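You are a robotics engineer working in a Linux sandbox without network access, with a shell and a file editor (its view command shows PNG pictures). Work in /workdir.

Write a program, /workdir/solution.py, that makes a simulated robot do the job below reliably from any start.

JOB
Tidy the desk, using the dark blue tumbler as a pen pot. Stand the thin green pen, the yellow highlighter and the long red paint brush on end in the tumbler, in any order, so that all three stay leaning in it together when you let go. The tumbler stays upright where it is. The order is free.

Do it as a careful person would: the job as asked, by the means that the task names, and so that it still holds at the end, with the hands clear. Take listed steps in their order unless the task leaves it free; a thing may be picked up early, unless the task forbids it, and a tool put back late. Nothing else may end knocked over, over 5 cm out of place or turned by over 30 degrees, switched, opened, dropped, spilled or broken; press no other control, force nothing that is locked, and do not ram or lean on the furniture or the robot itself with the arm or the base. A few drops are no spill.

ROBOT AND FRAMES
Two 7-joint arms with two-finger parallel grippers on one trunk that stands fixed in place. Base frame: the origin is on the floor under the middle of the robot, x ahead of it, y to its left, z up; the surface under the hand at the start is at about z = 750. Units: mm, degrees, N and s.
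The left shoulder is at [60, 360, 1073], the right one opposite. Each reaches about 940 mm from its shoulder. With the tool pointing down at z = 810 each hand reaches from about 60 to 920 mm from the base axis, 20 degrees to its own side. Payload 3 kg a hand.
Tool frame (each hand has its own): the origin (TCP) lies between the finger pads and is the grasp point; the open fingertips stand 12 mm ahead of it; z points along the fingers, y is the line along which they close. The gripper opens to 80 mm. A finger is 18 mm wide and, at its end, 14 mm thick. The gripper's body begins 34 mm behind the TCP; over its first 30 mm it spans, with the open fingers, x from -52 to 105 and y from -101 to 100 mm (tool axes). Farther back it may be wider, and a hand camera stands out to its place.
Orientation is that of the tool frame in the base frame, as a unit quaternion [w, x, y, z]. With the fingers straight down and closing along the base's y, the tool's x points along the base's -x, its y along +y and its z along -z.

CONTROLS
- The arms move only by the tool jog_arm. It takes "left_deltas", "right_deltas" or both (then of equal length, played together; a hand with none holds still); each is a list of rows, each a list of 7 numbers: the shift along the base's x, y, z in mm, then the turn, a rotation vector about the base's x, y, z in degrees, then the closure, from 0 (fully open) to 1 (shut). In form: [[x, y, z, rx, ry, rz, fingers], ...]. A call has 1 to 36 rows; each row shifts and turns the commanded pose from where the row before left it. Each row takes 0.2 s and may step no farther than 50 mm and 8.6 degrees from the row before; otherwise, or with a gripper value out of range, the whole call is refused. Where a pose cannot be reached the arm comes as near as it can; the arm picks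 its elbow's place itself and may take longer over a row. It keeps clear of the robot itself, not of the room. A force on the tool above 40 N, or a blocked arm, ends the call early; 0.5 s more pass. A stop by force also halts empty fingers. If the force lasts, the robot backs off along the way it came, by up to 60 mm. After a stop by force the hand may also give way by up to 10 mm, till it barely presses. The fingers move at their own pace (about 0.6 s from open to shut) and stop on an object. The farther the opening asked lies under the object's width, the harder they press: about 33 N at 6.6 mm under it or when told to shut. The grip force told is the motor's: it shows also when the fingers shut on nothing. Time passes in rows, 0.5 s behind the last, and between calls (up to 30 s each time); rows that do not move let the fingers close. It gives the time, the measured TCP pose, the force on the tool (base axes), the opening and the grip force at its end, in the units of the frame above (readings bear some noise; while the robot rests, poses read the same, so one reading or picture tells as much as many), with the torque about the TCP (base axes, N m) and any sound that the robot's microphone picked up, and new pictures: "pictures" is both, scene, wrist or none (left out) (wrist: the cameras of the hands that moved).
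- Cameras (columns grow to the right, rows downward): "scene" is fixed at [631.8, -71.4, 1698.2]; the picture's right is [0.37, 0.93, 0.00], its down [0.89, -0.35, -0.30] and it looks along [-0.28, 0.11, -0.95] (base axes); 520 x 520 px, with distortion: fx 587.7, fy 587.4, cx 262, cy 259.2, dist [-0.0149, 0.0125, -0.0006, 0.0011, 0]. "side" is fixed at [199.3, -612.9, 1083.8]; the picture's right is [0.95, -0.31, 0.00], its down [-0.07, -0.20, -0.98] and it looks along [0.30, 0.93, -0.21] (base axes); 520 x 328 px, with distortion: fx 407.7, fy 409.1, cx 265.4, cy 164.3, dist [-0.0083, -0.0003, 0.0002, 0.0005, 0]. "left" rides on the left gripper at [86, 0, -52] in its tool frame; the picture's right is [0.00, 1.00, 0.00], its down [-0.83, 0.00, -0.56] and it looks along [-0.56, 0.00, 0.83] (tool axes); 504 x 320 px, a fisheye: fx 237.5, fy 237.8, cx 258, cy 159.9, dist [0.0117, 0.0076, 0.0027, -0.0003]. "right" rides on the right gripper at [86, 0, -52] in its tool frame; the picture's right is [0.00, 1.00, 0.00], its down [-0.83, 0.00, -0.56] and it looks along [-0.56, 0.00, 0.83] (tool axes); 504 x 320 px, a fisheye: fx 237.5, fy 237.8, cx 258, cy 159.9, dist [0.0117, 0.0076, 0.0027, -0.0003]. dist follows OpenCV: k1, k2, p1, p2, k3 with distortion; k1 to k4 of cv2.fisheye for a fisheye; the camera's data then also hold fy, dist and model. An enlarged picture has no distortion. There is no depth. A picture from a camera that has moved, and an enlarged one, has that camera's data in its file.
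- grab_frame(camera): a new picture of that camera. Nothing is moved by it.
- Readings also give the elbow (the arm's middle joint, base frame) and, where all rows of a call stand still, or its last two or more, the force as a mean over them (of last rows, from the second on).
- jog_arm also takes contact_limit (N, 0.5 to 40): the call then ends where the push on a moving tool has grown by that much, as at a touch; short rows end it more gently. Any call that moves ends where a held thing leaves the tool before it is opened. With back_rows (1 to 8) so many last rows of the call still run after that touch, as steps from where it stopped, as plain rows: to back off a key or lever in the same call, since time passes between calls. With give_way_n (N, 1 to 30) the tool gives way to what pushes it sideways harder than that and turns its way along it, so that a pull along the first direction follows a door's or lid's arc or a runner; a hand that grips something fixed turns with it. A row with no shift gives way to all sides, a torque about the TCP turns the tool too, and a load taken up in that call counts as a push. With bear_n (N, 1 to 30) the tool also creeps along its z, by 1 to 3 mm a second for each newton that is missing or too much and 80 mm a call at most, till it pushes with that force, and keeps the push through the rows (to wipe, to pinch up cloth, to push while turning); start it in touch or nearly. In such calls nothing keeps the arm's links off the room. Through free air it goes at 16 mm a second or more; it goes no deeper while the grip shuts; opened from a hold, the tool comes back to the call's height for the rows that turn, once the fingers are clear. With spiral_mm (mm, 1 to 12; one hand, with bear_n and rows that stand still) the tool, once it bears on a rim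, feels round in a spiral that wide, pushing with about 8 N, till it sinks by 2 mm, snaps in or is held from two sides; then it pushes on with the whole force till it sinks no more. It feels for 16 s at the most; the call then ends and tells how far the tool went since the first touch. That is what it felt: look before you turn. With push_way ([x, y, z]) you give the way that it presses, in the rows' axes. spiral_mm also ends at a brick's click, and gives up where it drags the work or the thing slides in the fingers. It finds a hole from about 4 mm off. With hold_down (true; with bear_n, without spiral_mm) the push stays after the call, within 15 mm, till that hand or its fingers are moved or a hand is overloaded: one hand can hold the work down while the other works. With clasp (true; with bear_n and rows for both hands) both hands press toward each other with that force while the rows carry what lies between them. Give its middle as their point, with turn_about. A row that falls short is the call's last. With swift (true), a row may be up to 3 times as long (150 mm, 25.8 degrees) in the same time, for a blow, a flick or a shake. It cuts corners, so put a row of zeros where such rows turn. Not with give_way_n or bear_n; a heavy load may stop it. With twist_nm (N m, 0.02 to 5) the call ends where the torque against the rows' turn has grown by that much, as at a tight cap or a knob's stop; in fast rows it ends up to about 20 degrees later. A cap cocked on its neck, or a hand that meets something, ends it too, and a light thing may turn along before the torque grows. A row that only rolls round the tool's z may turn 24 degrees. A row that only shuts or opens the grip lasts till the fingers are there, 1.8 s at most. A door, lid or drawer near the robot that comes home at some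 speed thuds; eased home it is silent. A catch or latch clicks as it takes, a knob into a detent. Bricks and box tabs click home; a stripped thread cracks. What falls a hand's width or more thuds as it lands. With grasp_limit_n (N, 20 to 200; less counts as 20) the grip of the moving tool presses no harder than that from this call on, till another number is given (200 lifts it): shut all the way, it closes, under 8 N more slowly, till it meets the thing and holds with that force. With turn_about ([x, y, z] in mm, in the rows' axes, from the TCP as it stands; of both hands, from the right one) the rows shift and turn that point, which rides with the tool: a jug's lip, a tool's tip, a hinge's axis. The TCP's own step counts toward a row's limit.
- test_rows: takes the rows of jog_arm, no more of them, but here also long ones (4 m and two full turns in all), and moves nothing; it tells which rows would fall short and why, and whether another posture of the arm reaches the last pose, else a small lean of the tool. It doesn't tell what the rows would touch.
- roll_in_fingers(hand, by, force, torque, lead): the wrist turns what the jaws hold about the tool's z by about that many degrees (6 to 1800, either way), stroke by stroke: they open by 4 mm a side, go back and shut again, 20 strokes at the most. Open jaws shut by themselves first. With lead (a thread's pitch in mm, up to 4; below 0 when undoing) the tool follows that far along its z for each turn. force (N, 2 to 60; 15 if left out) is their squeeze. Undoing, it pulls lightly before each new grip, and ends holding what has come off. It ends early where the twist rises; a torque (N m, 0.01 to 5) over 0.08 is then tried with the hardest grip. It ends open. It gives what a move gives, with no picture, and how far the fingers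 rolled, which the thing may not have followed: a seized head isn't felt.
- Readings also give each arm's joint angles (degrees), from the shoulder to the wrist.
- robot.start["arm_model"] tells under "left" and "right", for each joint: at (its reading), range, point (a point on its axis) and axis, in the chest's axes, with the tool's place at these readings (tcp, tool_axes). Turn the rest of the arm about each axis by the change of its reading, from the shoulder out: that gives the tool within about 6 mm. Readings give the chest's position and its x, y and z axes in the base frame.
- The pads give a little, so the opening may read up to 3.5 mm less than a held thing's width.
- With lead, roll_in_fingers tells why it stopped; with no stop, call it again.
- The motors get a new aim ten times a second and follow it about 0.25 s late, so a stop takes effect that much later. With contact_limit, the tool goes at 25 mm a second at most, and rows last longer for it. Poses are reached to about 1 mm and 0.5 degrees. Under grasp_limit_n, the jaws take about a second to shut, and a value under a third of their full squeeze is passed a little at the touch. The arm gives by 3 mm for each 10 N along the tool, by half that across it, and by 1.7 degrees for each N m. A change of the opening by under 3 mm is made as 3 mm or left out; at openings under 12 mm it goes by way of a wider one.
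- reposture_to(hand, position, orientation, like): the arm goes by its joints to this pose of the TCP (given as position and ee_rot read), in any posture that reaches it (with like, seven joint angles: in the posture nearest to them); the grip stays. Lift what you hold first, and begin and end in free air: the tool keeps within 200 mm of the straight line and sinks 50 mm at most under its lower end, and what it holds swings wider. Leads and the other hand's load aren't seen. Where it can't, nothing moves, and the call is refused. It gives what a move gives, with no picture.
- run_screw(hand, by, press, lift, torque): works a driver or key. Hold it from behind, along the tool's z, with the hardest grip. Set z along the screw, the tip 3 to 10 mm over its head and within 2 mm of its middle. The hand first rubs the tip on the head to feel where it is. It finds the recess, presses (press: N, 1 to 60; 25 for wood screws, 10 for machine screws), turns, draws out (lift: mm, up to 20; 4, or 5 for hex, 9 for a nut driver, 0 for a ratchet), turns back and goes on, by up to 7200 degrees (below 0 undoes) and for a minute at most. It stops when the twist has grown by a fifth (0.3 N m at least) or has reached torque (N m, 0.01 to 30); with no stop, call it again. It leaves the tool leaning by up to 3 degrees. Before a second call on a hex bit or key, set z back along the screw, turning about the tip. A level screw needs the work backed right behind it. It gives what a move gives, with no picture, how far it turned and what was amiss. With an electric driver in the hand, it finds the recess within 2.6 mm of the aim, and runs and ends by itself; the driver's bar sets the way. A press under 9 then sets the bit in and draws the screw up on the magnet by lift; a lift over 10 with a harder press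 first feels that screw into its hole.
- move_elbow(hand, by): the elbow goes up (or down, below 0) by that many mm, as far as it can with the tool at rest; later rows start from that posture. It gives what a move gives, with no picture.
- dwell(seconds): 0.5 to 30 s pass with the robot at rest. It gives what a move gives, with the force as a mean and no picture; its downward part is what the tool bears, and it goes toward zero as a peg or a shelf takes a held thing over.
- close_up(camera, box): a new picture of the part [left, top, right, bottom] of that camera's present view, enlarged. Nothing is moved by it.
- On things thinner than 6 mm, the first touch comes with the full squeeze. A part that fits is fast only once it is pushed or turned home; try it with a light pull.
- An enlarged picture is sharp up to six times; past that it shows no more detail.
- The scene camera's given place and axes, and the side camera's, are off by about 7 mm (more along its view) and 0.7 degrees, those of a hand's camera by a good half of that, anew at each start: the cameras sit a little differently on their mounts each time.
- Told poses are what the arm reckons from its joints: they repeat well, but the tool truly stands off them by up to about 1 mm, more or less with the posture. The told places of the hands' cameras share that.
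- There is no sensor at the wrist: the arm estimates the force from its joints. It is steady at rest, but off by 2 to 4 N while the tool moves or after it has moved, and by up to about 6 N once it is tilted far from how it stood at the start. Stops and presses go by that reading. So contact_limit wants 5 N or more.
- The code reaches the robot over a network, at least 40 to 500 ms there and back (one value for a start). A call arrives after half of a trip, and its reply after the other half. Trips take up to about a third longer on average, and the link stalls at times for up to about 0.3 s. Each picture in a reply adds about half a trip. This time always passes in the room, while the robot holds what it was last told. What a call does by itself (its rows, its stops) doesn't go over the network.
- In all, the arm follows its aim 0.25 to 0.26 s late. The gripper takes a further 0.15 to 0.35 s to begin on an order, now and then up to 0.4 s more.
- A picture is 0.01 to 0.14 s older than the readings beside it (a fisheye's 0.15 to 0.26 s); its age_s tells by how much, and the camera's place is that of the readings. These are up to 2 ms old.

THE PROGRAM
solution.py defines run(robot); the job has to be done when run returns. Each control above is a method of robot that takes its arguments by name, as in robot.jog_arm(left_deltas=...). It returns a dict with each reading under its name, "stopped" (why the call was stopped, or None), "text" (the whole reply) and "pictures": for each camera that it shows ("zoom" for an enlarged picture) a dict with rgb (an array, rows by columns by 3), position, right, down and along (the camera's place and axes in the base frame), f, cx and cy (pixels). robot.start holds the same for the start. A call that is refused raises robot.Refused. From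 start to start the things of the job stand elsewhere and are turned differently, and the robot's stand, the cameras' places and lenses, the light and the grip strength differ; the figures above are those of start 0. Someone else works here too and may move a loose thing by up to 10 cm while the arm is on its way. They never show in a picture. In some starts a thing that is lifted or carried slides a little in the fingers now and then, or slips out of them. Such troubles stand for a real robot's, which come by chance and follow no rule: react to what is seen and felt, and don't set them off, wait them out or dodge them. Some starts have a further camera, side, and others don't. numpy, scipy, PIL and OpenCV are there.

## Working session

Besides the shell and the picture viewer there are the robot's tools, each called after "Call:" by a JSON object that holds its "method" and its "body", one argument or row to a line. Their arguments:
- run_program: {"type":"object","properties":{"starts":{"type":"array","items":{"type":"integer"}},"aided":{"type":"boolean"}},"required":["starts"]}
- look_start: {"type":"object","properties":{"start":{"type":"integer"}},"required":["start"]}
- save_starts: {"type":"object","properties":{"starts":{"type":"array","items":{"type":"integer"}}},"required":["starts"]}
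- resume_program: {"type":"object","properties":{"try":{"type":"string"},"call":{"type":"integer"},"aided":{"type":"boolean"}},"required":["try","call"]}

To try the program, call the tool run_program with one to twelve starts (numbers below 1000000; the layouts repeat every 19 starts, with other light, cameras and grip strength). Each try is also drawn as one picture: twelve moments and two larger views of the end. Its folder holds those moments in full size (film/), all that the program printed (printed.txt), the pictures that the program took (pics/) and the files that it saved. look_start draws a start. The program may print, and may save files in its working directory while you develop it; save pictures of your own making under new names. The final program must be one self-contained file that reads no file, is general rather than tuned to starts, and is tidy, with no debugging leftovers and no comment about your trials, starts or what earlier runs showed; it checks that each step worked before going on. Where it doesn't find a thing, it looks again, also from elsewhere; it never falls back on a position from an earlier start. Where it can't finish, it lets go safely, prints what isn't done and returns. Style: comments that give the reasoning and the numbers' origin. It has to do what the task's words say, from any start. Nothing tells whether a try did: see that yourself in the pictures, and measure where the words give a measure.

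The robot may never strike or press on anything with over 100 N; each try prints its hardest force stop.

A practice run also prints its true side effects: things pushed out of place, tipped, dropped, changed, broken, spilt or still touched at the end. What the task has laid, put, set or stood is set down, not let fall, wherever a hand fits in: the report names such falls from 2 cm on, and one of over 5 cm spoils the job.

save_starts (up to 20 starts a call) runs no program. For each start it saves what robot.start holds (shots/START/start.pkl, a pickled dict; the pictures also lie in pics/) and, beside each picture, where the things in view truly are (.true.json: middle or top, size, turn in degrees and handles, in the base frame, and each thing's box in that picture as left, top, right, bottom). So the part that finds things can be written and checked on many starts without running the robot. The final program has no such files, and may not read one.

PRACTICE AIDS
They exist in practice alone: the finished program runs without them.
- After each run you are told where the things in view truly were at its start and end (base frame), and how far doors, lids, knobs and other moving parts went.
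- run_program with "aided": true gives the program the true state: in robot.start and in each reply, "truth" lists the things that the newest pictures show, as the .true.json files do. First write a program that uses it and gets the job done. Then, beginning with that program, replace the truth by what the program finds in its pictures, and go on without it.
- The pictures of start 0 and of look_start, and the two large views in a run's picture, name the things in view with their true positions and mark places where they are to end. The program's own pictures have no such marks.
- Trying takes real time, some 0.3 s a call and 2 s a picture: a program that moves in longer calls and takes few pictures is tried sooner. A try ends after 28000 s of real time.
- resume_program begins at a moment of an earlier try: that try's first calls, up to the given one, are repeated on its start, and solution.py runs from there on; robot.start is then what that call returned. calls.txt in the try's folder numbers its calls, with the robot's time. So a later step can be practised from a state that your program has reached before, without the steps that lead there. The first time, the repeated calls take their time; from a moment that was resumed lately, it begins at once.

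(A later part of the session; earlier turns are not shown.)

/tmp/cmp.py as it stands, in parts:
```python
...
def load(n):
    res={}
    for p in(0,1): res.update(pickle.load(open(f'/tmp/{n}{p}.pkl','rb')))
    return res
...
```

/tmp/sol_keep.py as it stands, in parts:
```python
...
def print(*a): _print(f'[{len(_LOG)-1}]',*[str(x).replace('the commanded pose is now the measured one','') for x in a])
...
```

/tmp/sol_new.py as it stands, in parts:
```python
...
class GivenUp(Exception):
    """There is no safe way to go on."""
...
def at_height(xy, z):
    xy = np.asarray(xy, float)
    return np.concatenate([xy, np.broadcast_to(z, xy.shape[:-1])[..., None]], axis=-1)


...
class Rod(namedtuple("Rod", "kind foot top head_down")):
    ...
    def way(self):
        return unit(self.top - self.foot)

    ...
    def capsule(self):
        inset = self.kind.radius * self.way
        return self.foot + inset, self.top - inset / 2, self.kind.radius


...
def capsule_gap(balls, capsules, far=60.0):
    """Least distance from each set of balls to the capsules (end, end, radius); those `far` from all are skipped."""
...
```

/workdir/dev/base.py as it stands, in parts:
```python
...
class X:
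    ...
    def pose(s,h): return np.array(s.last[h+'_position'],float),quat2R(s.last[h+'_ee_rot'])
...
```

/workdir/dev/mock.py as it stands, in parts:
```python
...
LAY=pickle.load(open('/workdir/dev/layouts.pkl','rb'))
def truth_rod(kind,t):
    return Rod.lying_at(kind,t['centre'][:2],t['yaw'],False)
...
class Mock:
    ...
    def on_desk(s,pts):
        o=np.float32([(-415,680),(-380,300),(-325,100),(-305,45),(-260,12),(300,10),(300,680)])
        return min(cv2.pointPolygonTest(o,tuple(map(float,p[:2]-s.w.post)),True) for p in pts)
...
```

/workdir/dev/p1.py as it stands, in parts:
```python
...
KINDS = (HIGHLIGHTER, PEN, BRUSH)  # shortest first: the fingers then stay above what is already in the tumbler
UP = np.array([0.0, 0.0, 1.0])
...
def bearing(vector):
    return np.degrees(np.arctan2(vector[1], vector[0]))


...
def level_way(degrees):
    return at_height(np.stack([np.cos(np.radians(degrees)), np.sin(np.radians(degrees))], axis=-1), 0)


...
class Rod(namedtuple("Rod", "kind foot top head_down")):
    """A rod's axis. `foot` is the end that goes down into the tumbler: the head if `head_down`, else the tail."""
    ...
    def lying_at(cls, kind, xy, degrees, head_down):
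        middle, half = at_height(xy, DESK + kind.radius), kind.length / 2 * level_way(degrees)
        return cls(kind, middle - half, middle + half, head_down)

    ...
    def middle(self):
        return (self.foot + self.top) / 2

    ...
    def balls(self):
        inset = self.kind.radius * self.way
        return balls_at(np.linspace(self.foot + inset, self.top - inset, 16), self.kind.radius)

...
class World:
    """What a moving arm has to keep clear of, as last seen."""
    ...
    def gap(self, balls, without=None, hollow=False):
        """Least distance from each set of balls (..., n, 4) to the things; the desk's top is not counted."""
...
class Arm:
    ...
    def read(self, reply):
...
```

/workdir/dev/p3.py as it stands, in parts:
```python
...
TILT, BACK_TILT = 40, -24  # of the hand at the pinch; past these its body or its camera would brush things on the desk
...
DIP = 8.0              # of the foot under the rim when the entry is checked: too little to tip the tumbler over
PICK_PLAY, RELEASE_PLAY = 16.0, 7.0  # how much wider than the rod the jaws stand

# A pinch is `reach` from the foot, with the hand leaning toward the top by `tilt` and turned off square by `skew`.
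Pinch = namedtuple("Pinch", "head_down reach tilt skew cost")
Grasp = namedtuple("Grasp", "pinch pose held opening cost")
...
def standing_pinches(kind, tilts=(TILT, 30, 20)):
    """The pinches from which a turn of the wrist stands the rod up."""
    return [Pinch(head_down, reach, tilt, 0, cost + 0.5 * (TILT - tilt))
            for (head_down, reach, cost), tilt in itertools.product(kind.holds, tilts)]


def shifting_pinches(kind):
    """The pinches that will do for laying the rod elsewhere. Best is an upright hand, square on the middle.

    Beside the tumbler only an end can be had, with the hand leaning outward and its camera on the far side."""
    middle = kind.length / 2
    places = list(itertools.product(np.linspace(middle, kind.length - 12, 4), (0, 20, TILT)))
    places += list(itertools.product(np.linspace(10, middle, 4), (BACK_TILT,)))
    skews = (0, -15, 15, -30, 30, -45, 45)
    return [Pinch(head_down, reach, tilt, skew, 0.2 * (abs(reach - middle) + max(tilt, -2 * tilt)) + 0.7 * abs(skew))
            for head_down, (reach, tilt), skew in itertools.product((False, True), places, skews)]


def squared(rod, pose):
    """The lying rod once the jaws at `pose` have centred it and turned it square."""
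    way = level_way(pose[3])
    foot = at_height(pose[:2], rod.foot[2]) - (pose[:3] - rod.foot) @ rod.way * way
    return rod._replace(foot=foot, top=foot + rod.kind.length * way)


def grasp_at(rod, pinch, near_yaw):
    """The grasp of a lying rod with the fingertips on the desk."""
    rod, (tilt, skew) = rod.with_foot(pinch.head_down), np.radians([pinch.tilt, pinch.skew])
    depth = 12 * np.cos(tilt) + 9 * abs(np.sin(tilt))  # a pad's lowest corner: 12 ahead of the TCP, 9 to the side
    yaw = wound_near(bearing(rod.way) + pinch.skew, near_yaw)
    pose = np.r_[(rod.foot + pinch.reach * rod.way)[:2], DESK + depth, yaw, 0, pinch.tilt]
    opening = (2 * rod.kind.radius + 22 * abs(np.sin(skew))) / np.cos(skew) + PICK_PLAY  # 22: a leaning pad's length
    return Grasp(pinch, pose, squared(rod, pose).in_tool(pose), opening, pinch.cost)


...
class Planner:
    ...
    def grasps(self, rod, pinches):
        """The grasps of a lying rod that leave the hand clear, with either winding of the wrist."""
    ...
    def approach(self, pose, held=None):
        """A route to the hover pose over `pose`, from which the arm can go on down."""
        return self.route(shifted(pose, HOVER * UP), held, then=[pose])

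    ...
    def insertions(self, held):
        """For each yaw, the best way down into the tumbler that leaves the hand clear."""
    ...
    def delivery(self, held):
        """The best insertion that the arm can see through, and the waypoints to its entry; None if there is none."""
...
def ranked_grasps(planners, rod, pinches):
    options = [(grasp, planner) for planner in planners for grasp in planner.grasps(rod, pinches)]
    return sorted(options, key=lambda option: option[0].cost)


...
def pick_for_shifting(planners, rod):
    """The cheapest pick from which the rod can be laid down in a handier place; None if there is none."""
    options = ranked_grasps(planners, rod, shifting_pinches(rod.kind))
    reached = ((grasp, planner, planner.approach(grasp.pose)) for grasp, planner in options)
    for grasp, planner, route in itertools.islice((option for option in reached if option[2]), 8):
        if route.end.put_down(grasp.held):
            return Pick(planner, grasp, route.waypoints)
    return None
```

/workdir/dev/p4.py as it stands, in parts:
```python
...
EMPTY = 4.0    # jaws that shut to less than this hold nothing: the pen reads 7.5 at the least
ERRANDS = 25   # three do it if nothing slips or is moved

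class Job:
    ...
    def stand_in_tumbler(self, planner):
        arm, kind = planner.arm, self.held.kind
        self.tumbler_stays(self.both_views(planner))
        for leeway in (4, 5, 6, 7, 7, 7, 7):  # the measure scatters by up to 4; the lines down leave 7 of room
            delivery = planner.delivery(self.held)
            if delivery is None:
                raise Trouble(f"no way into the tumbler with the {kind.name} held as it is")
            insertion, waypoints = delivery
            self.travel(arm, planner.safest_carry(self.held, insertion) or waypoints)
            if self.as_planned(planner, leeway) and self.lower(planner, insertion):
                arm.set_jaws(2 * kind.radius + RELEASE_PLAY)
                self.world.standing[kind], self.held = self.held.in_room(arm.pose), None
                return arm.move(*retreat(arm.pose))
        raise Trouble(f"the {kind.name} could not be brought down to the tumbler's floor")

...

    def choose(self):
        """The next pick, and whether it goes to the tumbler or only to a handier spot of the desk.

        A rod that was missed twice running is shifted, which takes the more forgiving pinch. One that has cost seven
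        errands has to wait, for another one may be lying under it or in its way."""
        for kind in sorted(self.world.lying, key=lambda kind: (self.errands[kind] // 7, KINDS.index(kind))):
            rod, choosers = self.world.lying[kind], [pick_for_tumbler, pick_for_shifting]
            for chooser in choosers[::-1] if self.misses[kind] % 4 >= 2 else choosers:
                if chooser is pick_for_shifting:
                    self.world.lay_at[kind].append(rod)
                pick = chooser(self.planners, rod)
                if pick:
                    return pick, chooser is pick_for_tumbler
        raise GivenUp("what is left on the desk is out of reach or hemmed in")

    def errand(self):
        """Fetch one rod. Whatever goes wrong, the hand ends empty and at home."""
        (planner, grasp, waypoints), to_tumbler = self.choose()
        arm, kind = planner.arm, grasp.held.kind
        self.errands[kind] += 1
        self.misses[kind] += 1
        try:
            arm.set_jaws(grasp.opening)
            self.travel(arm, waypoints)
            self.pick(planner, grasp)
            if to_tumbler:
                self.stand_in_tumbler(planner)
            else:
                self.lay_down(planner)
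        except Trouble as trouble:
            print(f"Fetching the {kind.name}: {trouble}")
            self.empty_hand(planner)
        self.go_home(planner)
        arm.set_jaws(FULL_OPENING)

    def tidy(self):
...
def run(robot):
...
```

```bash
cd /workdir; mkdir -p dev/old6 && cp dev/p1.py dev/p2.py dev/p2b.py dev/p3.py dev/p4.py dev/old6/
cat > dev/hard.py <<'EOF'
# planner benchmark: hard configurations after a slip. usage: hard.py MODE first last [full]
import sys,io,contextlib
_a=sys.argv; sys.argv=['x']; __name__='m'; exec(open('/workdir/dev/mock.py').read()); sys.argv=_a
def make(seed,mode):
    global M
    M=Mock(seed%19,seed,0); M.errands=M.shifts=0; w=M.w; rng=np.random.default_rng(seed+77)
    for _ in range(5000):
        w.lying={k:truth_rod(k,LAY[seed%19][k.name]) for k in KINDS}
        i,j,l=rng.permutation(3); a,b,c=KINDS[i],KINDS[j],KINDS[l]
        if mode=='side':
            ra=w.lying[a]; n=np.cross(UP,ra.way)*rng.choice((-1,1)); g=rng.uniform(0,24)
            mid=ra.middle+ra.way*rng.normal(0,30)+n*(a.radius+b.radius+g)
            rb=Rod.lying_at(b,mid[:2],bearing(ra.way)+rng.normal(0,10)+180*rng.integers(2),False); d=f'{b.name} beside {a.name} gap {g:.0f} along {(mid-ra.middle)@ra.way:.0f}'
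        elif mode=='cup':
            ang=rng.uniform(0,360); mid=w.tumbler+level_way(ang)[:2]*rng.uniform(35,110)
            rb=Rod.lying_at(b,mid,rng.uniform(0,360),False); d=f'{b.name} by the tumbler'
            t=World(); t.tumbler=w.tumbler
            if t.gap(rb.balls())>15: continue
        else:
            f=rng.uniform(0,1); mid=w.lying[b].middle[:2]*f+w.tumbler*(1-f)+rng.normal(0,50,2)
            rb=Rod.lying_at(b,mid,rng.uniform(0,360),False); d=f'{b.name} anywhere'
        if w.gap(rb.balls(),b)>0 and M.on_desk([rb.foot,rb.top])>-15 and M.on_desk([rb.middle])>10:
            w.lying[b]=rb; return d+' at %s %.0f'%(rb.middle[:2]-w.post,bearing(rb.way))
mode=sys.argv[1]
seeds=[]
for a in sys.argv[2].split(','): seeds+=list(range(*map(int,a.split(':')))) if ':' in a else [int(a)]
verbose=len(sys.argv)>3
for seed in seeds:
    d=make(seed,mode); t=time.process_time(); out=io.StringIO()
    with contextlib.redirect_stdout(sys.stdout if verbose else out):
        try: run(M)
        except Exception: traceback.print_exc(file=sys.stdout)
    bad=[n for n in M.notes if n[0]=='!']
    print('RESULT',seed,'OK  ' if len(M.w.standing)==3 else 'FAIL',d,'| errands',M.errands,'shifts',M.shifts,'cpu %.0f'%(time.process_time()-t),[k.name for k in M.w.lying],bad,'TRACE' if 'Traceback' in out.getvalue() else '',flush=True)
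EOF
export OMP_NUM_THREADS=1
(timeout 560 python3 dev/hard.py side 0:19 > /tmp/side0.txt 2>&1 &) ; timeout 560 python3 dev/hard.py cup 0:19 > /tmp/cup0.txt 2>&1; sleep 5; cat /tmp/side0.txt /tmp/cup0.txt
```

```text
RESULT 0 FAIL highlighter beside paint brush gap 6 along -48 at [-326.  366.] -173 | errands 2 shifts 0 cpu 38 ['highlighter'] [] 
RESULT 1 FAIL paint brush beside highlighter gap 12 along -33 at [-337.  261.] 118 | errands 2 shifts 0 cpu 40 ['highlighter'] [] 
RESULT 2 OK   paint brush beside highlighter gap 22 along -16 at [-110.  331.] -43 | errands 4 shifts 1 cpu 26 [] [] 
RESULT 3 OK   pen beside paint brush gap 19 along 26 at [-252.  316.] -177 | errands 5 shifts 2 cpu 34 [] [] 
RESULT 4 OK   highlighter beside pen gap 22 along 15 at [-336.  215.] -109 | errands 4 shifts 1 cpu 18 [] [] 
RESULT 5 FAIL paint brush beside pen gap 7 along 26 at [-241.  424.] 8 | errands 1 shifts 0 cpu 6 ['pen', 'paint brush'] [] 
RESULT 6 FAIL pen beside highlighter gap 15 along 12 at [-61. 236.] -63 | errands 1 shifts 0 cpu 5 ['highlighter', 'pen'] [] 
RESULT 7 OK   pen beside highlighter gap 18 along -3 at [-160.   66.] -166 | errands 4 shifts 1 cpu 17 [] [] 
RESULT 8 OK   paint brush beside highlighter gap 11 along -28 at [-133.  160.] -57 | errands 4 shifts 1 cpu 28 [] [] 
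RESULT 9 OK   pen beside paint brush gap 18 along 52 at [-185.  443.] -176 | errands 5 shifts 2 cpu 25 [] [] 
RESULT 10 OK   paint brush beside pen gap 1 along 56 at [-223.  282.] 16 | errands 4 shifts 1 cpu 17 [] [] 
RESULT 11 FAIL paint brush beside pen gap 17 along 13 at [-123.  456.] -170 | errands 1 shifts 0 cpu 9 ['pen', 'paint brush'] [] 
RESULT 12 OK   pen beside highlighter gap 18 along 9 at [-247.  309.] 108 | errands 3 shifts 0 cpu 23 [] [] 
RESULT 13 OK   paint brush beside pen gap 12 along 16 at [-260.  165.] -140 | errands 5 shifts 2 cpu 43 [] ['!! left hand hits by 9 at [  97.  233. 1108.] from the tumbler', '!! left hand hits by 5 at [  69. -118.  762.] from the tumbler'] 
RESULT 14 FAIL highlighter beside pen gap 20 along -15 at [-217.  195.] 14 | errands 1 shifts 0 cpu 7 ['highlighter', 'pen'] [] 
RESULT 15 OK   paint brush beside highlighter gap 8 along -40 at [-160.  133.] 41 | errands 6 shifts 3 cpu 40 [] [] 
RESULT 16 FAIL paint brush beside highlighter gap 20 along -16 at [-114.  121.] 1 | errands 1 shifts 0 cpu 6 ['highlighter', 'paint brush'] [] 
RESULT 17 OK   highlighter beside paint brush gap 21 along -16 at [-207.  333.] -29 | errands 4 shifts 1 cpu 29 [] ['!! left hand hits by 2 at [ -76.  286. 1156.] from the tumbler'] 
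RESULT 0 OK   highlighter by the tumbler at [-113.  188.] 120 | errands 4 shifts 1 cpu 28 [] [] 
RESULT 1 OK   pen by the tumbler at [-64. 336.] -103 | errands 4 shifts 1 cpu 33 [] ['!! held rod hits by 3 at [ 47.  26. 866.]'] 
RESULT 2 OK   highlighter by the tumbler at [-232.  131.] -169 | errands 3 shifts 0 cpu 15 [] [] 
RESULT 3 OK   paint brush by the tumbler at [-215.  182.] 101 | errands 4 shifts 1 cpu 25 [] [] 
RESULT 4 OK   highlighter by the tumbler at [-197.  266.] 35 | errands 3 shifts 0 cpu 10 [] ['!! held rod hits by 5 at [-20.  33. 814.]', '!! held rod hits by 7 at [-20.  33. 842.]', '!! held rod hits by 4 at [-20.  33. 869.]'] 
RESULT 5 OK   paint brush by the tumbler at [-157.  411.] -136 | errands 4 shifts 1 cpu 24 [] [] 
RESULT 6 OK   highlighter by the tumbler at [-258.  225.] 108 | errands 3 shifts 0 cpu 15 [] [] 
RESULT 7 OK   paint brush by the tumbler at [-92. 462.] 127 | errands 3 shifts 0 cpu 14 [] [] 
RESULT 8 FAIL highlighter by the tumbler at [  5. 200.] 111 | errands 2 shifts 0 cpu 16 ['highlighter'] [] 
RESULT 9 OK   paint brush by the tumbler at [-147.  373.] 55 | errands 5 shifts 2 cpu 28 [] [] 
RESULT 10 OK   paint brush by the tumbler at [-131.  192.] 173 | errands 4 shifts 1 cpu 20 [] [] 
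RESULT 11 OK   paint brush by the tumbler at [-105.  234.] 113 | errands 3 shifts 0 cpu 13 [] [] 
RESULT 12 OK   pen by the tumbler at [-57. 204.] -122 | errands 3 shifts 0 cpu 22 [] ['!! held rod hits by 4 at [ 23.  26. 866.]', '!! held rod hits by 3 at [-15. 172. 866.]'] 
RESULT 13 OK   pen by the tumbler at [-255.  301.] -60 | errands 6 shifts 3 cpu 43 [] ['!! left hand hits by 9 at [  97.  233. 1108.] from the tumbler'] 
RESULT 14 OK   paint brush by the tumbler at [-77. 299.] 107 | errands 3 shifts 0 cpu 17 [] ['!! held rod hits by 3 at [ 58. -52. 839.]', '!! held rod hits by 4 at [ 58. -52. 867.]'] 
RESULT 15 OK   pen by the tumbler at [-135.  351.] 10 | errands 3 shifts 0 cpu 16 [] [] 
RESULT 16 OK   highlighter by the tumbler at [-201.  167.] 157 | errands 3 shifts 0 cpu 18 [] [] 
RESULT 17 FAIL highlighter by the tumbler at [-12. 117.] -13 | errands 2 shifts 0 cpu 14 ['highlighter'] ['!! left hand hits by 2 at [ -76.  286. 1156.] from the tumbler', '!! right hand hits by 2 at [ -36.  -21. 1051.] from the tumbler'] 
RESULT 18 OK   paint brush by the tumbler at [-102.  293.] -102 | errands 5 shifts 2 cpu 41 [] [] 
```

```bash
cd /workdir; export OMP_NUM_THREADS=1; (python3 dev/hard.py side 0 v > /tmp/a.txt 2>&1 &) ; python3 dev/hard.py side 1 v > /tmp/b.txt 2>&1; sleep 3; grep -v CARRY /tmp/a.txt /tmp/b.txt | cut -c1-220; python3 - <<'EOF'
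import pickle,numpy as np
L=pickle.load(open('/workdir/dev/layouts.pkl','rb'))
for i in range(19):
    T=L[i]; p=np.array(T['boom swivel' if 'boom swivel' in T else 'lower boom arm']['pivot'][:2])
    print(i,'post',p.round(),'cup',(np.array(T['travel tumbler']['centre'][:2])-p).round(),[(k[:3],(np.array(T[k]['centre'][:2])-p).round().tolist(),round(T[k]['yaw'])) for k in('highlighter','pen','paint brush')])
EOF
```

```text
/tmp/a.txt:  > stand pen right [392.  20. 765. 108.   0.  40.] [  1. 122.  40.   0.] cost 0 1 3.3s
/tmp/a.txt:    in off63 [ 60.  -0. -37.] cost 0 [-14.  32.  51. 110. -16.  17. -20.]
/tmp/a.txt:  > stand paint brush left [461. 179. 765.   0.   0.  40.] [  0. 130.  40.   0.] cost 0 1 3.0s
/tmp/a.txt:    in off53 [-72.   6. -42.] cost 12 [-30.  21.  63. 124.  28.  14. -75.]
/tmp/a.txt:Stopped: what is left on the desk is out of reach or hemmed in
/tmp/a.txt:Not done; not seen standing in the tumbler: highlighter
/tmp/a.txt:RESULT 0 FAIL highlighter beside paint brush gap 6 along -48 at [-326.  366.] -173 | errands 2 shifts 0 cpu 40 ['highlighter'] [] 
/tmp/b.txt:  > stand pen right [433. -29. 765. 121.   0.  40.] [  1. 122.  40.   0.] cost 0 1 4.9s
/tmp/b.txt:    in off50 [ 72.   2. -39.] cost 1 [  1.  34.  49. 106.  -8.  17. -27.]
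/tmp/b.txt:  > stand paint brush right [286.  97. 765. 118.   0.  40.] [  0. 150.  40.   0.] cost 8 1 2.9s
/tmp/b.txt:    in off38 [ 84.   0. -60.] cost 1 [-28.  50.  77. 121.  -2.   4. -59.]
/tmp/b.txt:Stopped: what is left on the desk is out of reach or hemmed in
/tmp/b.txt:Not done; not seen standing in the tumbler: highlighter
/tmp/b.txt:RESULT 1 FAIL paint brush beside highlighter gap 12 along -33 at [-337.  261.] 118 | errands 2 shifts 0 cpu 39 ['highlighter'] [] 
0 post [ 700. -166.] cup [-62. 205.] [('hig', [-245.0, 301.0], -7), ('pen', [-291.0, 138.0], -72), ('pai', [-278.0, 346.0], 0)]
1 post [ 650. -216.] cup [-96. 379.] [('hig', [-300.0, 240.0], -69), ('pen', [-191.0, 143.0], -59), ('pai', [-283.0, 416.0], 172)]
2 post [ 650. -166.] cup [-138.  161.] [('hig', [-131.0, 297.0], -56), ('pen', [-310.0, 233.0], 106), ('pai', [-205.0, 419.0], 9)]
3 post [ 650. -216.] cup [-179.  233.] [('hig', [-299.0, 286.0], -162), ('pen', [-276.0, 91.0], 88), ('pai', [-278.0, 346.0], 0)]
4 post [ 650. -216.] cup [-127.  267.] [('hig', [-113.0, 144.0], 145), ('pen', [-298.0, 210.0], -121), ('pai', [-278.0, 346.0], 0)]
5 post [ 650. -216.] cup [-121.  389.] [('hig', [-67.0, 191.0], -157), ('pen', [-265.0, 403.0], 6), ('pai', [-210.0, 290.0], -4)]
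6 post [ 650. -266.] cup [-227.  296.] [('hig', [-91.0, 228.0], -53), ('pen', [-307.0, 171.0], 90), ('pai', [-216.0, 421.0], -172)]
7 post [ 650. -166.] cup [-103.  400.] [('hig', [-159.0, 98.0], 4), ('pen', [-158.0, 255.0], -9), ('pai', [-278.0, 346.0], 0)]
8 post [ 700. -266.] cup [-44. 213.] [('hig', [-170.0, 169.0], 124), ('pen', [-296.0, 244.0], 115), ('pai', [-278.0, 346.0], 0)]
9 post [ 700. -216.] cup [-117.  337.] [('hig', [-168.0, 152.0], -28), ('pen', [-290.0, 311.0], -127), ('pai', [-239.0, 419.0], -5)]
10 post [ 700. -216.] cup [-141.  239.] [('hig', [-279.0, 149.0], -152), ('pen', [-274.0, 256.0], 15), ('pai', [-227.0, 386.0], 8)]
11 post [ 650. -216.] cup [-139.  201.] [('hig', [-226.0, 80.0], 104), ('pen', [-129.0, 426.0], 14), ('pai', [-228.0, 360.0], -92)]
12 post [ 650. -216.] cup [-117.  118.] [('hig', [-218.0, 323.0], -81), ('pen', [-289.0, 303.0], 70), ('pai', [-112.0, 327.0], 53)]
13 post [ 650. -266.] cup [-234.  352.] [('hig', [-35.0, 173.0], 118), ('pen', [-287.0, 171.0], 43), ('pai', [-251.0, 438.0], -1)]
14 post [ 650. -266.] cup [-108.  264.] [('hig', [-163.0, 102.0], 169), ('pen', [-197.0, 164.0], 8), ('pai', [-214.0, 423.0], 9)]
15 post [ 650. -216.] cup [-111.  405.] [('hig', [-115.0, 145.0], 45), ('pen', [-188.0, 265.0], -161), ('pai', [-307.0, 410.0], -11)]
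16 post [ 650. -216.] cup [-134.  186.] [('hig', [-136.0, 89.0], 170), ('pen', [-308.0, 239.0], -153), ('pai', [-298.0, 381.0], 22)]
17 post [ 650. -216.] cup [-34. 174.] [('hig', [-177.0, 61.0], -104), ('pen', [-202.0, 215.0], 142), ('pai', [-211.0, 372.0], 162)]
18 post [ 650. -216.] cup [-152.  258.] [('hig', [-241.0, 195.0], -82), ('pen', [-137.0, 122.0], 141), ('pai', [-288.0, 169.0], -94)]
```

```bash
cd /workdir; cat dev/p2.py; sed -n 1,140p dev/p2b.py
```

```text
# ---------------------------------------------------------------- pictures

class View:
    """A picture and its camera. `mount` corrects the told camera: a shift (mm) and a turn (degrees) in its own axes."""

    def __init__(self, camera, picture, mount=np.zeros(6)):
        self.camera, self.picture = camera, picture
        self.rgb = picture["rgb"]
        self.correct(mount)
        self.focal = np.array([picture["f"], picture.get("fy", picture["f"])])
        self.fisheye = picture.get("model") == "fisheye"
        # A fisheye's centre is told from the first pixel's corner, not from its middle.
        self.centre = np.array([picture["cx"], picture["cy"]]) - 0.5 * self.fisheye
        self.hidden = np.zeros(self.rgb.shape[:2], np.uint8)

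    def correct(self, mount):
        self.mount = mount
        told = Rotation.from_matrix(np.array([self.picture[axis] for axis in ("right", "down", "along")], float).T)
        self.origin = self.picture["position"] + told.apply(mount[:3])
        self.axes = (told * Rotation.from_rotvec(mount[3:], degrees=True)).as_matrix()

    def hide(self, balls):
        """Mark what these balls (a hand, the tumbler) cover, so that it counts neither for nor against a thing."""
        balls = balls[unit(balls[:, :3] - self.origin) @ self.axes[:, 2] > 0.2]
        across = unit(np.cross(balls[:, :3] - self.origin, self.axes[:, 2] + 1e-3))
        centres = self.pixels(balls[:, :3])
        radii = np.linalg.norm(self.pixels(balls[:, :3] + across * balls[:, 3:]) - centres, axis=-1)
        covered = np.zeros_like(self.hidden)
        for centre, radius in zip(centres, radii):
            cv2.circle(covered, tuple(int(c) for c in centre), int(radius), 1, -1)
        self.hidden = self.hidden | cv2.morphologyEx(covered, cv2.MORPH_CLOSE, np.ones((15, 15), np.uint8))

    def of_desk(self, world):
        """A copy for seeking things on the desk: it hides the tumbler with its contents, and the mat's green hem."""
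        view = View(self.camera, self.picture, self.mount)
        view.hidden = self.hidden
        walls = [at_height(world.tumbler + ring(radius - 6, 20), z) for radius, z in
                 np.linspace((BASE_RADIUS, DESK + 6), (RIM_RADIUS, RIM + 6), 12)]
        view.hide(balls_at(np.vstack([*walls, at_height(world.tumbler + grid(*[(-20, 0, 20)] * 2), RIM)]), 6))
        hem = np.vstack([np.linspace(a, b, 80) for a, b in zip(MAT, MAT[1:])])
        view.hide(balls_at(at_height(world.post + hem, DESK + 2), 7))
        return view

    def tones(self):
        """How much each pixel looks like each colour, from about 0 (the desk's wood) to 1.

        Ratios of the channels don't change with the exposure. As logarithms of (red/green, blue/green), wood is
        (0.15, -0.1), the highlighter (0.15, -0.75), the pen (-0.35, -0.4), the brush (0.7, -0.05) and the tumbler
        (-0.2, 0.35); against the light all are paler."""
        red, green, blue = np.log(self.rgb.astype(np.float32) + 8).transpose(2, 0, 1)
        u, v = red - green, blue - green
        tones = {"yellow": (-v - 0.15 + np.minimum(u, 0)) / 0.55,
                 "green": (0.03 - np.maximum(u, v)) / 0.3,
                 "red": (u - 0.1 + np.minimum(v, 0)) / 0.45,
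                 "blue": (v - u + 0.25) / 0.6,
                 "white": (blue - 3.6) / 1.5 - 2 * np.abs(u - v),
                 "dark": (5.2 - (red + green + blue) / 3) / 1.3}
        return {name: np.where(self.hidden, np.nan, np.clip(tone, 0, 1.4)) for name, tone in tones.items()}

    def pixels(self, points):
        local = (points - self.origin) @ self.axes
        off_axis = np.hypot(local[..., 0], local[..., 1]) + 1e-9
        angle = np.arctan2(off_axis, local[..., 2])
        if self.fisheye:
            radius = angle * np.polyval([*self.picture["dist"][::-1], 1], angle ** 2)
        else:  # only enlarged pictures, which have no distortion
            radius = np.tan(np.minimum(angle, 1.5))
        return local[..., :2] * (radius / off_axis)[..., None] * self.focal + self.centre

    def sample(self, image, points):
        """The image's values where the points show; NaN outside the picture."""
        where = self.pixels(points).astype(np.float32)
        values = cv2.remap(image, where.reshape(len(where), -1, 2), None, cv2.INTER_LINEAR, borderValue=(np.nan,) * 4)
        return values.reshape(where.shape[:-1] + image.shape[2:])

    def tone(self, name, points):
        return self.sample(self.tones[name], points)

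    def on_level(self, seen_as, told_view, z):
        """Where the sight lines that `told_view` takes to these points truly meet the height z."""
        rays = (seen_as - told_view.origin) @ told_view.axes @ self.axes.T
        return self.origin + rays * ((z - self.origin[2]) / rays[:, 2])[:, None]


def desk_points(z, step=1.0):
    x0, x1, y0, y1 = WORK_AREA
    return at_height(np.stack(np.meshgrid(np.arange(x0, x1, step), np.arange(y0, y1, step), indexing="ij"), axis=-1), z)


def desk_grain(view):
    """The wood's grain as a map of the desk (1 mm a pixel), and where that map is usable."""
    points = desk_points(DESK)
    rgb = view.sample(view.rgb.astype(np.float32), points)
    red, blue = rgb[..., 0], rgb[..., 2]
    steep = unit(view.origin - points)[..., 2] > 0.45
    wood = steep & (red > 30) & (red < 250) & (red > blue) & (red < 2 * blue)
    light = np.log(np.nan_to_num(rgb.mean(axis=-1), nan=100) + 10)
    return cv2.GaussianBlur(light, (0, 0), 1.2) - cv2.GaussianBlur(light, (0, 0), 6), wood


def grain_matches(first, second, reach):
    """Pairs of desk points at which two grain maps show the same patch of wood."""
    (grain_a, wood_a), (grain_b, wood_b) = first, second
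    half, pairs = 20, []
    usable = cv2.blur((wood_a & wood_b).astype(np.float32), (2 * half + 9,) * 2) > 0.97
    edge = half + reach
    for i, j in itertools.product(range(edge, usable.shape[0] - edge, 25), range(edge, usable.shape[1] - edge, 25)):
        if not usable[i, j]:
            continue
        fit = cv2.matchTemplate(grain_b[i - edge:i + edge + 1, j - edge:j + edge + 1],
                                grain_a[i - half:i + half + 1, j - half:j + half + 1], cv2.TM_CCOEFF_NORMED)
        u, v = np.unravel_index(fit.argmax(), fit.shape)
        if fit[u, v] > 0.65 and 0 < u < 2 * reach and 0 < v < 2 * reach:
            fine = [(line[0] - line[2]) / (2 * (line[0] - 2 * line[1] + line[2]) - 1e-9)  # the top of a parabola
                    for line in (fit[u - 1:u + 2, v], fit[u, v - 1:v + 2])]
            pairs.append(((i, j), (i + u - reach + fine[0], j + v - reach + fine[1])))
    return at_height(np.reshape(pairs, (-1, 2, 2)) + (WORK_AREA[0], WORK_AREA[2]), DESK)


def calibrate(views):
    """The hand cameras' mount errors (some 4 mm and 0.4 degrees), from the wood grain seen from several sides."""
    prior = np.tile([4, 4, 4, 0.5, 0.5, 0.5], 2)
    errors = np.zeros(12)

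    def corrected(values):
        return [View(v.camera, v.picture, values[:6] if v.camera == "left" else values[6:]) for v in views]

    for reach in (18, 5):
        used = corrected(errors)
        grains = [desk_grain(view) for view in used]
        matches = [(a, b, grain_matches(grains[a], grains[b], reach))
                   for a, b in itertools.combinations(range(len(used)), 2)]

        def misfit(values):
            now = corrected(values)
            apart = [now[a].on_level(pairs[:, 0], used[a], DESK) - now[b].on_level(pairs[:, 1], used[b], DESK)
                     for a, b, pairs in matches]
            return np.r_[np.vstack(apart)[:, :2].ravel(), values / prior]

        errors = least_squares(misfit, errors, loss="soft_l1").x
        errors = least_squares(misfit, errors, loss="cauchy", f_scale=0.7).x
    return {"left": errors[:6], "right": errors[6:]}


# ---------------------------------------------------------------- finding things
#
# Each thing is found by laying its known shape over the pictures at many places and scoring the contrast
# between the shape's inside and what lies just outside it.

FAINT = 0.2  # a contrast between a rod's against the light (0.4 and up) and that of wood grain (under 0.1)


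def known_mean(values, axis):
    """The mean of the values that are not NaN; 0 where there are none."""
    return np.nansum(values, axis=axis) / np.maximum(np.isfinite(values).sum(axis=axis), 1)


def climb(score, start, step):
    """Search round `start` in ever finer steps: the best parameters and their score."""
    offsets = grid(*[(0, -1, 1, -2, 2)] * len(start)) * step
    for scale in (1, 1 / 2, 1 / 4, 1 / 8):
        trials = start + offsets * scale
        scores = score(trials)
        start = trials[scores.argmax()]
    return start, scores.max()


def band_contrast(view, tone, points, ways, radius):
    """At points on the axes of rods (rods by points by 3): by how much the rod's tone passes that on its two sides."""
    across = unit(np.cross(ways[:, None], points - view.origin))
    near, far = 1.25 * radius + 1, 1.25 * radius + 4
    offsets = np.array([-far, -near, -0.7 * radius, 0, 0.7 * radius, near, far])
    values = view.tone(tone, points[:, :, None] + offsets[:, None] * across[:, :, None])
    sides = values[..., :2].mean(axis=-1), values[..., 5:].mean(axis=-1)
    return values[..., 2:5].mean(axis=-1) - (np.fmax(*sides) + known_mean(np.stack(sides), 0)) / 2


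def apparent_end(view, kind, tails, ways, along):
    """Where on its axis a band's end shows: seen at a slant, the rod's thickness shifts or lengthens a band."""
    cosine = np.sum(unit(tails + along * ways - view.origin) * ways, axis=1)
    shift = 0.8 * kind.radius * cosine / np.sqrt(np.maximum(1 - cosine ** 2, 0.1))  # 0.8: the mean over its width
    return along + (-np.abs(shift) if along == 0 else np.abs(shift) if along == kind.length else shift)[:, None]


def rod_score(views, kind, tails, ways):
    """How well rods with these tails and directions fit the views: each clear sight adds about 0.8.

    A stretch that is in view and lacks its colour counts against a place, one that is hidden does not count. So a
    single end in view is enough to tell how far along its own line the rod lies."""
    total = 0
    for view, band in itertools.product(views, kind.bands):
        begin, end, tone, weight = band
        count = max((end - begin) // 3, 3)
        first, last = (apparent_end(view, kind, tails, ways, along) for along in (begin, end))
        along = first + (last - first) * (np.arange(count) + 0.5) / count
        if band is kind.bands[0]:  # the paint has to stop at its ends
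            along = np.hstack([along, first - np.arange(1.5, 15, 3), last + np.arange(1.5, 15, 3)])
        points = tails[:, None] + along[..., None] * ways[:, None]
        contrast = np.minimum(band_contrast(view, tone, points, ways, kind.radius), 1)
        gain = np.nansum(contrast[:, :count] - FAINT, axis=1) - np.fmax(contrast[:, count:], 0).sum(axis=1)
        total = total + weight * gain / count
    return total


def runs_on(views, kind, tail, way):
    """How strongly the rod's colour goes on well past either end of its paint, as that of a hem or a cable would."""
    begin, end, tone, _ = kind.bands[0]
    beyond = np.arange(12, 45, 3)
    points = tail + np.array([begin - beyond, end + beyond])[..., None] * way
    contrast = [np.fmax(band_contrast(view, tone, points, np.array([way, way]), kind.radius), 0) for view in views]
    return np.median(contrast, axis=-1).sum(axis=0).max()


def lying_candidates(views, kind, count=4):
    """Middles and directions of the likeliest bars of the rod's paint on a map of the desk (2 mm a pixel)."""
    begin, end, tone, _ = kind.bands[0]
    half, beside = (end - begin) / 2, 2 * kind.radius + 5
    points = desk_points(DESK + kind.radius, 2.0)
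    seen = known_mean(np.array([view.tone(tone, points) for view in views]), 0).astype(np.float32)
    x, y = np.mgrid[-110:111:2, -110:111:2]
    angles, responses = np.arange(0, 180, 7.5), []
    for way in level_way(angles):
        along, across = x * way[0] + y * way[1], y * way[0] - x * way[1]
        patches = [(np.abs(along - ahead) < length) & (np.abs(across - aside) < 4) for ahead, aside, length in (
            (0, 0, half), (0, -beside, half), (0, beside, half), (-half - 25, 0, 12), (half + 25, 0, 12))]
        bar, *around = (cv2.filter2D(seen, -1, np.float32(patch / patch.sum())) for patch in patches)
        responses.append(bar - np.max(around, axis=0))
    responses = np.array(responses)
    for _ in range(count):
        k, i, j = np.unravel_index(responses.argmax(), responses.shape)
        yield points[i, j], angles[k]
        responses[:, max(i - 20, 0):i + 21, max(j - 20, 0):j + 21] = 0


def find_lying(views, kind, before=None):
    """The best fit of the rod lying on the desk, and its score.

    A close view may not show which end is which; then the fit wins that points as the rod did `before`."""
    paint_middle = sum(kind.bands[0][:2]) / 2
    fits = []
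    for (centre, angle), flip in itertools.product(lying_candidates(views, kind), (0, 180)):
        def place(trials):
            ways = level_way(angle + flip + trials[:, 2])
            return centre + (trials[:, :1] - paint_middle) * ways + trials[:, 1:2] * np.cross(UP, ways), ways

        values, score = climb(lambda trials: rod_score(views, kind, *place(trials)), np.zeros(3), (8, 2, 2))
        (tail,), (way,) = place(values[None])
        fits.append((Rod(kind, tail, tail + kind.length * way, False), score - runs_on(views, kind, tail, way)))
    return max(fits, key=lambda fit: fit[1] + (0.015 * fit[0].way @ before.way if before else 0))


def not_walled_in(view, points, tumbler):
    """Which of the points are outside the tumbler, or show through its mouth."""
    sight = view.origin - points
    at_rim = points[..., :2] + sight[..., :2] * ((RIM - points[..., 2]) / sight[..., 2])[..., None]
    outside = (points[..., 2] > RIM) | (np.linalg.norm(points[..., :2] - tumbler, axis=-1) > RIM_RADIUS)
    return outside | (np.linalg.norm(at_rim - tumbler, axis=-1) < RIM_RADIUS - 4)


def paint_shown(view, kind, tails, ways, pose, tumbler):
    """About how many mm of paint a view shows on rods held at `pose`, less what it should show and does not.

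    Each stretch counts by its size in the picture, or a rod that pointed at the camera would score for paint that
    takes up no room there. The view may have the rod 2 mm off the middle between the pads: that is the camera's
    error, which would pass for a wide pivot when seen from the front."""
    begin, end, tone, _ = kind.bands[0]
    first, last = (apparent_end(view, kind, tails, ways, along) for along in (begin, end))
    edges = tails[:, None] + (first + (last - first) * np.linspace(0, 1, 71))[..., None] * ways[:, None]
    points = (edges[:, 1:] + edges[:, :-1]) / 2
    angles = np.linalg.norm(np.diff(unit(edges - view.origin), axis=1), axis=-1)
    sizes = angles * np.linalg.norm(pose[:3] - view.origin) * not_walled_in(view, points, tumbler)
    scores = []
    for off in (-2, 0, 2):
        contrast = band_contrast(view, tone, points + off * tool_axes(pose)[:, 1], ways, kind.radius)
        gain = np.interp(contrast, (0, FAINT, 1.1), (-0.5, 0, 0.7))  # from this near, a clear sight gives 1.1
        scores.append(np.nansum(sizes * gain, axis=1) - abs(off) / 2)
    return np.max(scores, axis=0)


def find_held(views, pose, held, tumbler):
    """The rod in the hand at `pose`, and its score. It is taken to sit as `held` unless the views speak against that.
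```

```bash
cd /workdir; export OMP_NUM_THREADS=1; cat > dev/d11.py <<'EOF'
import sys
src=open('/workdir/dev/hard.py').read().split("mode=sys.argv[1]")[0]; exec(src)
mode,seed=sys.argv[1],int(sys.argv[2]); print(make(seed,mode))
job=Job(M)
with contextlib.redirect_stdout(io.StringIO()):
    try: job.tidy()
    except GivenUp as e: pass
w=job.world
for k,r in w.standing.items(): print(k.name,r.foot-at_height(w.tumbler,0),r.top-at_height(w.tumbler,0))
for k,rod in w.lying.items():
    print(k.name,rod.middle,bearing(rod.way),'tumbler',w.tumbler,'post',w.post)
    for p in job.planners:
        usual=grasp_at(Rod.lying_at(k,(0,0),0,False),standing_pinches(k)[0],0).held
        ins=list(p.insertions(usual))
        print(p.arm.side,'insertions',[(round(i.pose[3]),round(i.cost)) for i in ins],'delivery',bool(p.delivery(usual)))
        g=list(p.grasps(rod,standing_pinches(k))); print('  standing grasps',len(g),'reached',sum(bool(p.approach(x.pose)) for x in g))
        g=list(p.grasps(rod,shifting_pinches(k))); print('  shifting grasps',len(g),'reached',sum(bool(p.approach(x.pose)) for x in g[:40]))
EOF
(python3 dev/d11.py side 0 > /tmp/a.txt 2>&1; python3 dev/d11.py cup 8 >> /tmp/a.txt 2>&1 ) & python3 dev/d11.py side 1 > /tmp/b.txt 2>&1; python3 dev/d11.py cup 17 >> /tmp/b.txt 2>&1; wait; cat /tmp/a.txt /tmp/b.txt
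```

```text
highlighter beside paint brush gap 6 along -48 at [-326.  366.] -173
pen [ -8.  -7. 753.] [ 18.  32. 885.]
paint brush [ 18.   2. 753.] [  1. -48. 929.]
highlighter [375. 200. 758.] -172.70720040238083 tumbler [639.  39.] post [ 700. -166.]
left insertions [] delivery False
  standing grasps 6 reached 3
  shifting grasps 256 reached 17
right insertions [] delivery False
  standing grasps 6 reached 6
  shifting grasps 240 reached 36
highlighter by the tumbler at [  5. 200.] 111
pen [ -3.   8. 753.] [ 10. -37. 885.]
paint brush [-22.   0. 753.] [ 48. -28. 922.]
highlighter [704. -66. 758.] 110.97166884658822 tumbler [656. -53.] post [ 697. -268.]
left insertions [(-72, 38), (-60, 33), (-48, 43), (-36, 48)] delivery True
  standing grasps 0 reached 0
  shifting grasps 0 reached 0
right insertions [] delivery False
  standing grasps 0 reached 0
  shifting grasps 0 reached 0
paint brush beside highlighter gap 12 along -33 at [-337.  261.] 118
pen [ -8.  -5. 753.] [ 14.  37. 886.]
paint brush [ 16.  -6. 753.] [  7. -46. 930.]
highlighter [350.  24. 758.] -68.81263826566112 tumbler [555. 162.] post [ 651. -215.]
left insertions [] delivery False
  standing grasps 6 reached 5
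  shifting grasps 272 reached 39
right insertions [] delivery False
  standing grasps 6 reached 6
  shifting grasps 256 reached 39
highlighter by the tumbler at [-12. 117.] -13
pen [-12.  -8. 753.] [ 37.  21. 884.]
paint brush [ -3.  15. 753.] [-47.  -1. 929.]
highlighter [638. -99. 758.] -12.871116847158763 tumbler [615. -42.] post [ 652. -215.]
left insertions [] delivery False
  standing grasps 0 reached 0
  shifting grasps 0 reached 0
right insertions [] delivery False
  standing grasps 0 reached 0
  shifting grasps 0 reached 0
```

```bash
cd /workdir; python3 - <<'EOF'
import re
p=open('dev/p3.py').read()
p=p.replace('''PICK_PLAY, RELEASE_PLAY = 16.0, 7.0  # how much wider than the rod the jaws stand

# A pinch is `reach` from the foot, with the hand leaning toward the top by `tilt` and turned off square by `skew`.
Pinch = namedtuple("Pinch", "head_down reach tilt skew cost")''','''PICK_PLAY, TIGHT_PLAY = 16.0, 7.0  # how much wider than the rod the jaws stand: as a rule, and where room is scarce

# A pinch is `reach` from the foot, with the hand leaning toward the top by `tilt` and turned off square by `skew`.
Pinch = namedtuple("Pinch", "head_down reach tilt skew play cost")''')
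p=p.replace('RELEASE_PLAY','TIGHT_PLAY')
p=p.replace('Pinch(head_down, reach, tilt, 0, cost + 0.5 * (TILT - tilt))','Pinch(head_down, reach, tilt, 0, PICK_PLAY, cost + 0.5 * (TILT - tilt))')
a=p.index('def shifting_pinches'); b=p.index('def squared')
p=p[:a]+'''def shifting_pinches(kind):
    """The pinches that will do for laying the rod elsewhere. Best is an upright hand, square on the middle.

    Beside the tumbler or another rod, often only an end can be had, with the hand leaning away from the neighbour."""
    choices = itertools.product((False, True), np.linspace(8, kind.length - 8, 9), (0, 20, TILT, BACK_TILT),
                                (0, -15, 15, -30, 30, -45, 45), (PICK_PLAY, TIGHT_PLAY))
    for head_down, reach, tilt, skew, play in choices:
        awkward = 0.2 * (abs(reach - kind.length / 2) + max(tilt, -2 * tilt)) + 0.7 * abs(skew)
        yield Pinch(head_down, reach, tilt, skew, play, awkward + 2 * (PICK_PLAY - play))


'''+p[b:]
p=p.replace("/ np.cos(skew) + PICK_PLAY  # 22","/ np.cos(skew) + pinch.play  # 22")
p=p.replace("options = ranked_grasps(planners, rod, shifting_pinches(rod.kind))","options = ranked_grasps(planners, rod, list(shifting_pinches(rod.kind)))")
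open('dev/p3.py','w').write(p)

p=open('dev/p4.py').read()
p=p.replace('RELEASE_PLAY','TIGHT_PLAY')
a=p.index('    def choose(self):'); b=p.index('    def errand(self):')
p=p[:a]+'''    def choose(self):
        """The next pick, and whether it goes to the tumbler or only to a handier spot of the desk.

        A rod that was missed twice running is shifted, which takes the more forgiving pinch. If it is hemmed in, its
        neighbour is shifted and not stood in the tumbler, where a longer rod would bar the hand's way. Only a rod
        that can't be had at all, or has cost seven errands, has to let the others go first."""
        lying = self.world.lying
        for kind in sorted(lying, key=lambda kind: (self.errands[kind] // 7, KINDS.index(kind))):
            options = [(lying[kind], pick_for_tumbler), (lying[kind], pick_for_shifting)]
            if self.misses[kind] % 4 >= 2:
                options.reverse()
            options += [(rod, pick_for_shifting) for rod in lying.values()
                        if rod.kind is not kind and capsule_gap(lying[kind].balls(), [rod.capsule()]) < FINGER_ROOM]
            for rod, chooser in options:
                if chooser is pick_for_shifting:
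                    self.world.lay_at[rod.kind].append(rod)
                pick = chooser(self.planners, rod)
                if pick:
                    return pick, chooser is pick_for_tumbler
        raise GivenUp("what is left on the desk is out of reach or hemmed in")

'''+p[b:]
p=p.replace('''ERRANDS = 25 ''','''FINGER_ROOM = 30.0  # beside a rod: a finger's 14, half of the jaws' play, and 8 to spare
ERRANDS = 25 ''')
open('dev/p4.py','w').write(p)
EOF
export OMP_NUM_THREADS=1
(timeout 570 python3 dev/hard.py side 0,1,5,6,11,14,16 > /tmp/side1.txt 2>&1 &) ; timeout 560 python3 dev/hard.py side 19:30 > /tmp/side2.txt 2>&1; sleep 5; cat /tmp/side1.txt /tmp/side2.txt
```

```text
RESULT 0 OK   highlighter beside paint brush gap 6 along -48 at [-326.  366.] -173 | errands 4 shifts 1 cpu 23 [] [] 
RESULT 1 OK   paint brush beside highlighter gap 12 along -33 at [-337.  261.] 118 | errands 4 shifts 1 cpu 43 [] [] 
RESULT 5 OK   paint brush beside pen gap 7 along 26 at [-241.  424.] 8 | errands 4 shifts 1 cpu 22 [] [] 
RESULT 6 OK   pen beside highlighter gap 15 along 12 at [-61. 236.] -63 | errands 4 shifts 1 cpu 27 [] [] 
RESULT 11 OK   paint brush beside pen gap 17 along 13 at [-123.  456.] -170 | errands 4 shifts 1 cpu 26 [] [] 
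RESULT 14 OK   highlighter beside pen gap 20 along -15 at [-217.  195.] 14 | errands 4 shifts 1 cpu 22 [] [] 
RESULT 16 FAIL paint brush beside highlighter gap 20 along -16 at [-114.  121.] 1 | errands 1 shifts 0 cpu 24 ['highlighter', 'paint brush'] [] 
RESULT 19 OK   pen beside highlighter gap 23 along 58 at [-183.  330.] 5 | errands 5 shifts 2 cpu 32 [] [] 
RESULT 20 OK   highlighter beside pen gap 12 along -30 at [-228.  155.] -72 | errands 3 shifts 0 cpu 13 [] [] 
RESULT 21 OK   paint brush beside pen gap 7 along 8 at [-329.  235.] 101 | errands 4 shifts 1 cpu 31 [] [] 
RESULT 22 OK   highlighter beside pen gap 7 along 8 at [-255.   98.] 91 | errands 5 shifts 2 cpu 44 [] [] 
RESULT 23 OK   pen beside highlighter gap 22 along 22 at [-111.  186.] -24 | errands 5 shifts 2 cpu 41 [] [] 
RESULT 24 OK   highlighter beside pen gap 19 along 22 at [-246.  437.] 3 | errands 5 shifts 2 cpu 35 [] [] 
RESULT 25 OK   pen beside paint brush gap 20 along -32 at [-180.  395.] 2 | errands 5 shifts 2 cpu 39 [] [] 
RESULT 26 OK   paint brush beside highlighter gap 16 along -63 at [-220.   63.] 13 | errands 4 shifts 1 cpu 24 [] [] 
RESULT 27 OK   highlighter beside paint brush gap 5 along -0 at [-278.  326.] -180 | errands 5 shifts 2 cpu 58 [] [] 
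RESULT 28 FAIL highlighter beside pen gap 2 along -2 at [-276.  303.] 51 | errands 2 shifts 1 cpu 40 ['highlighter', 'pen'] [] 
RESULT 29 OK   highlighter beside paint brush gap 23 along -14 at [-236.  347.] -165 | errands 3 shifts 0 cpu 17 [] [] 
```

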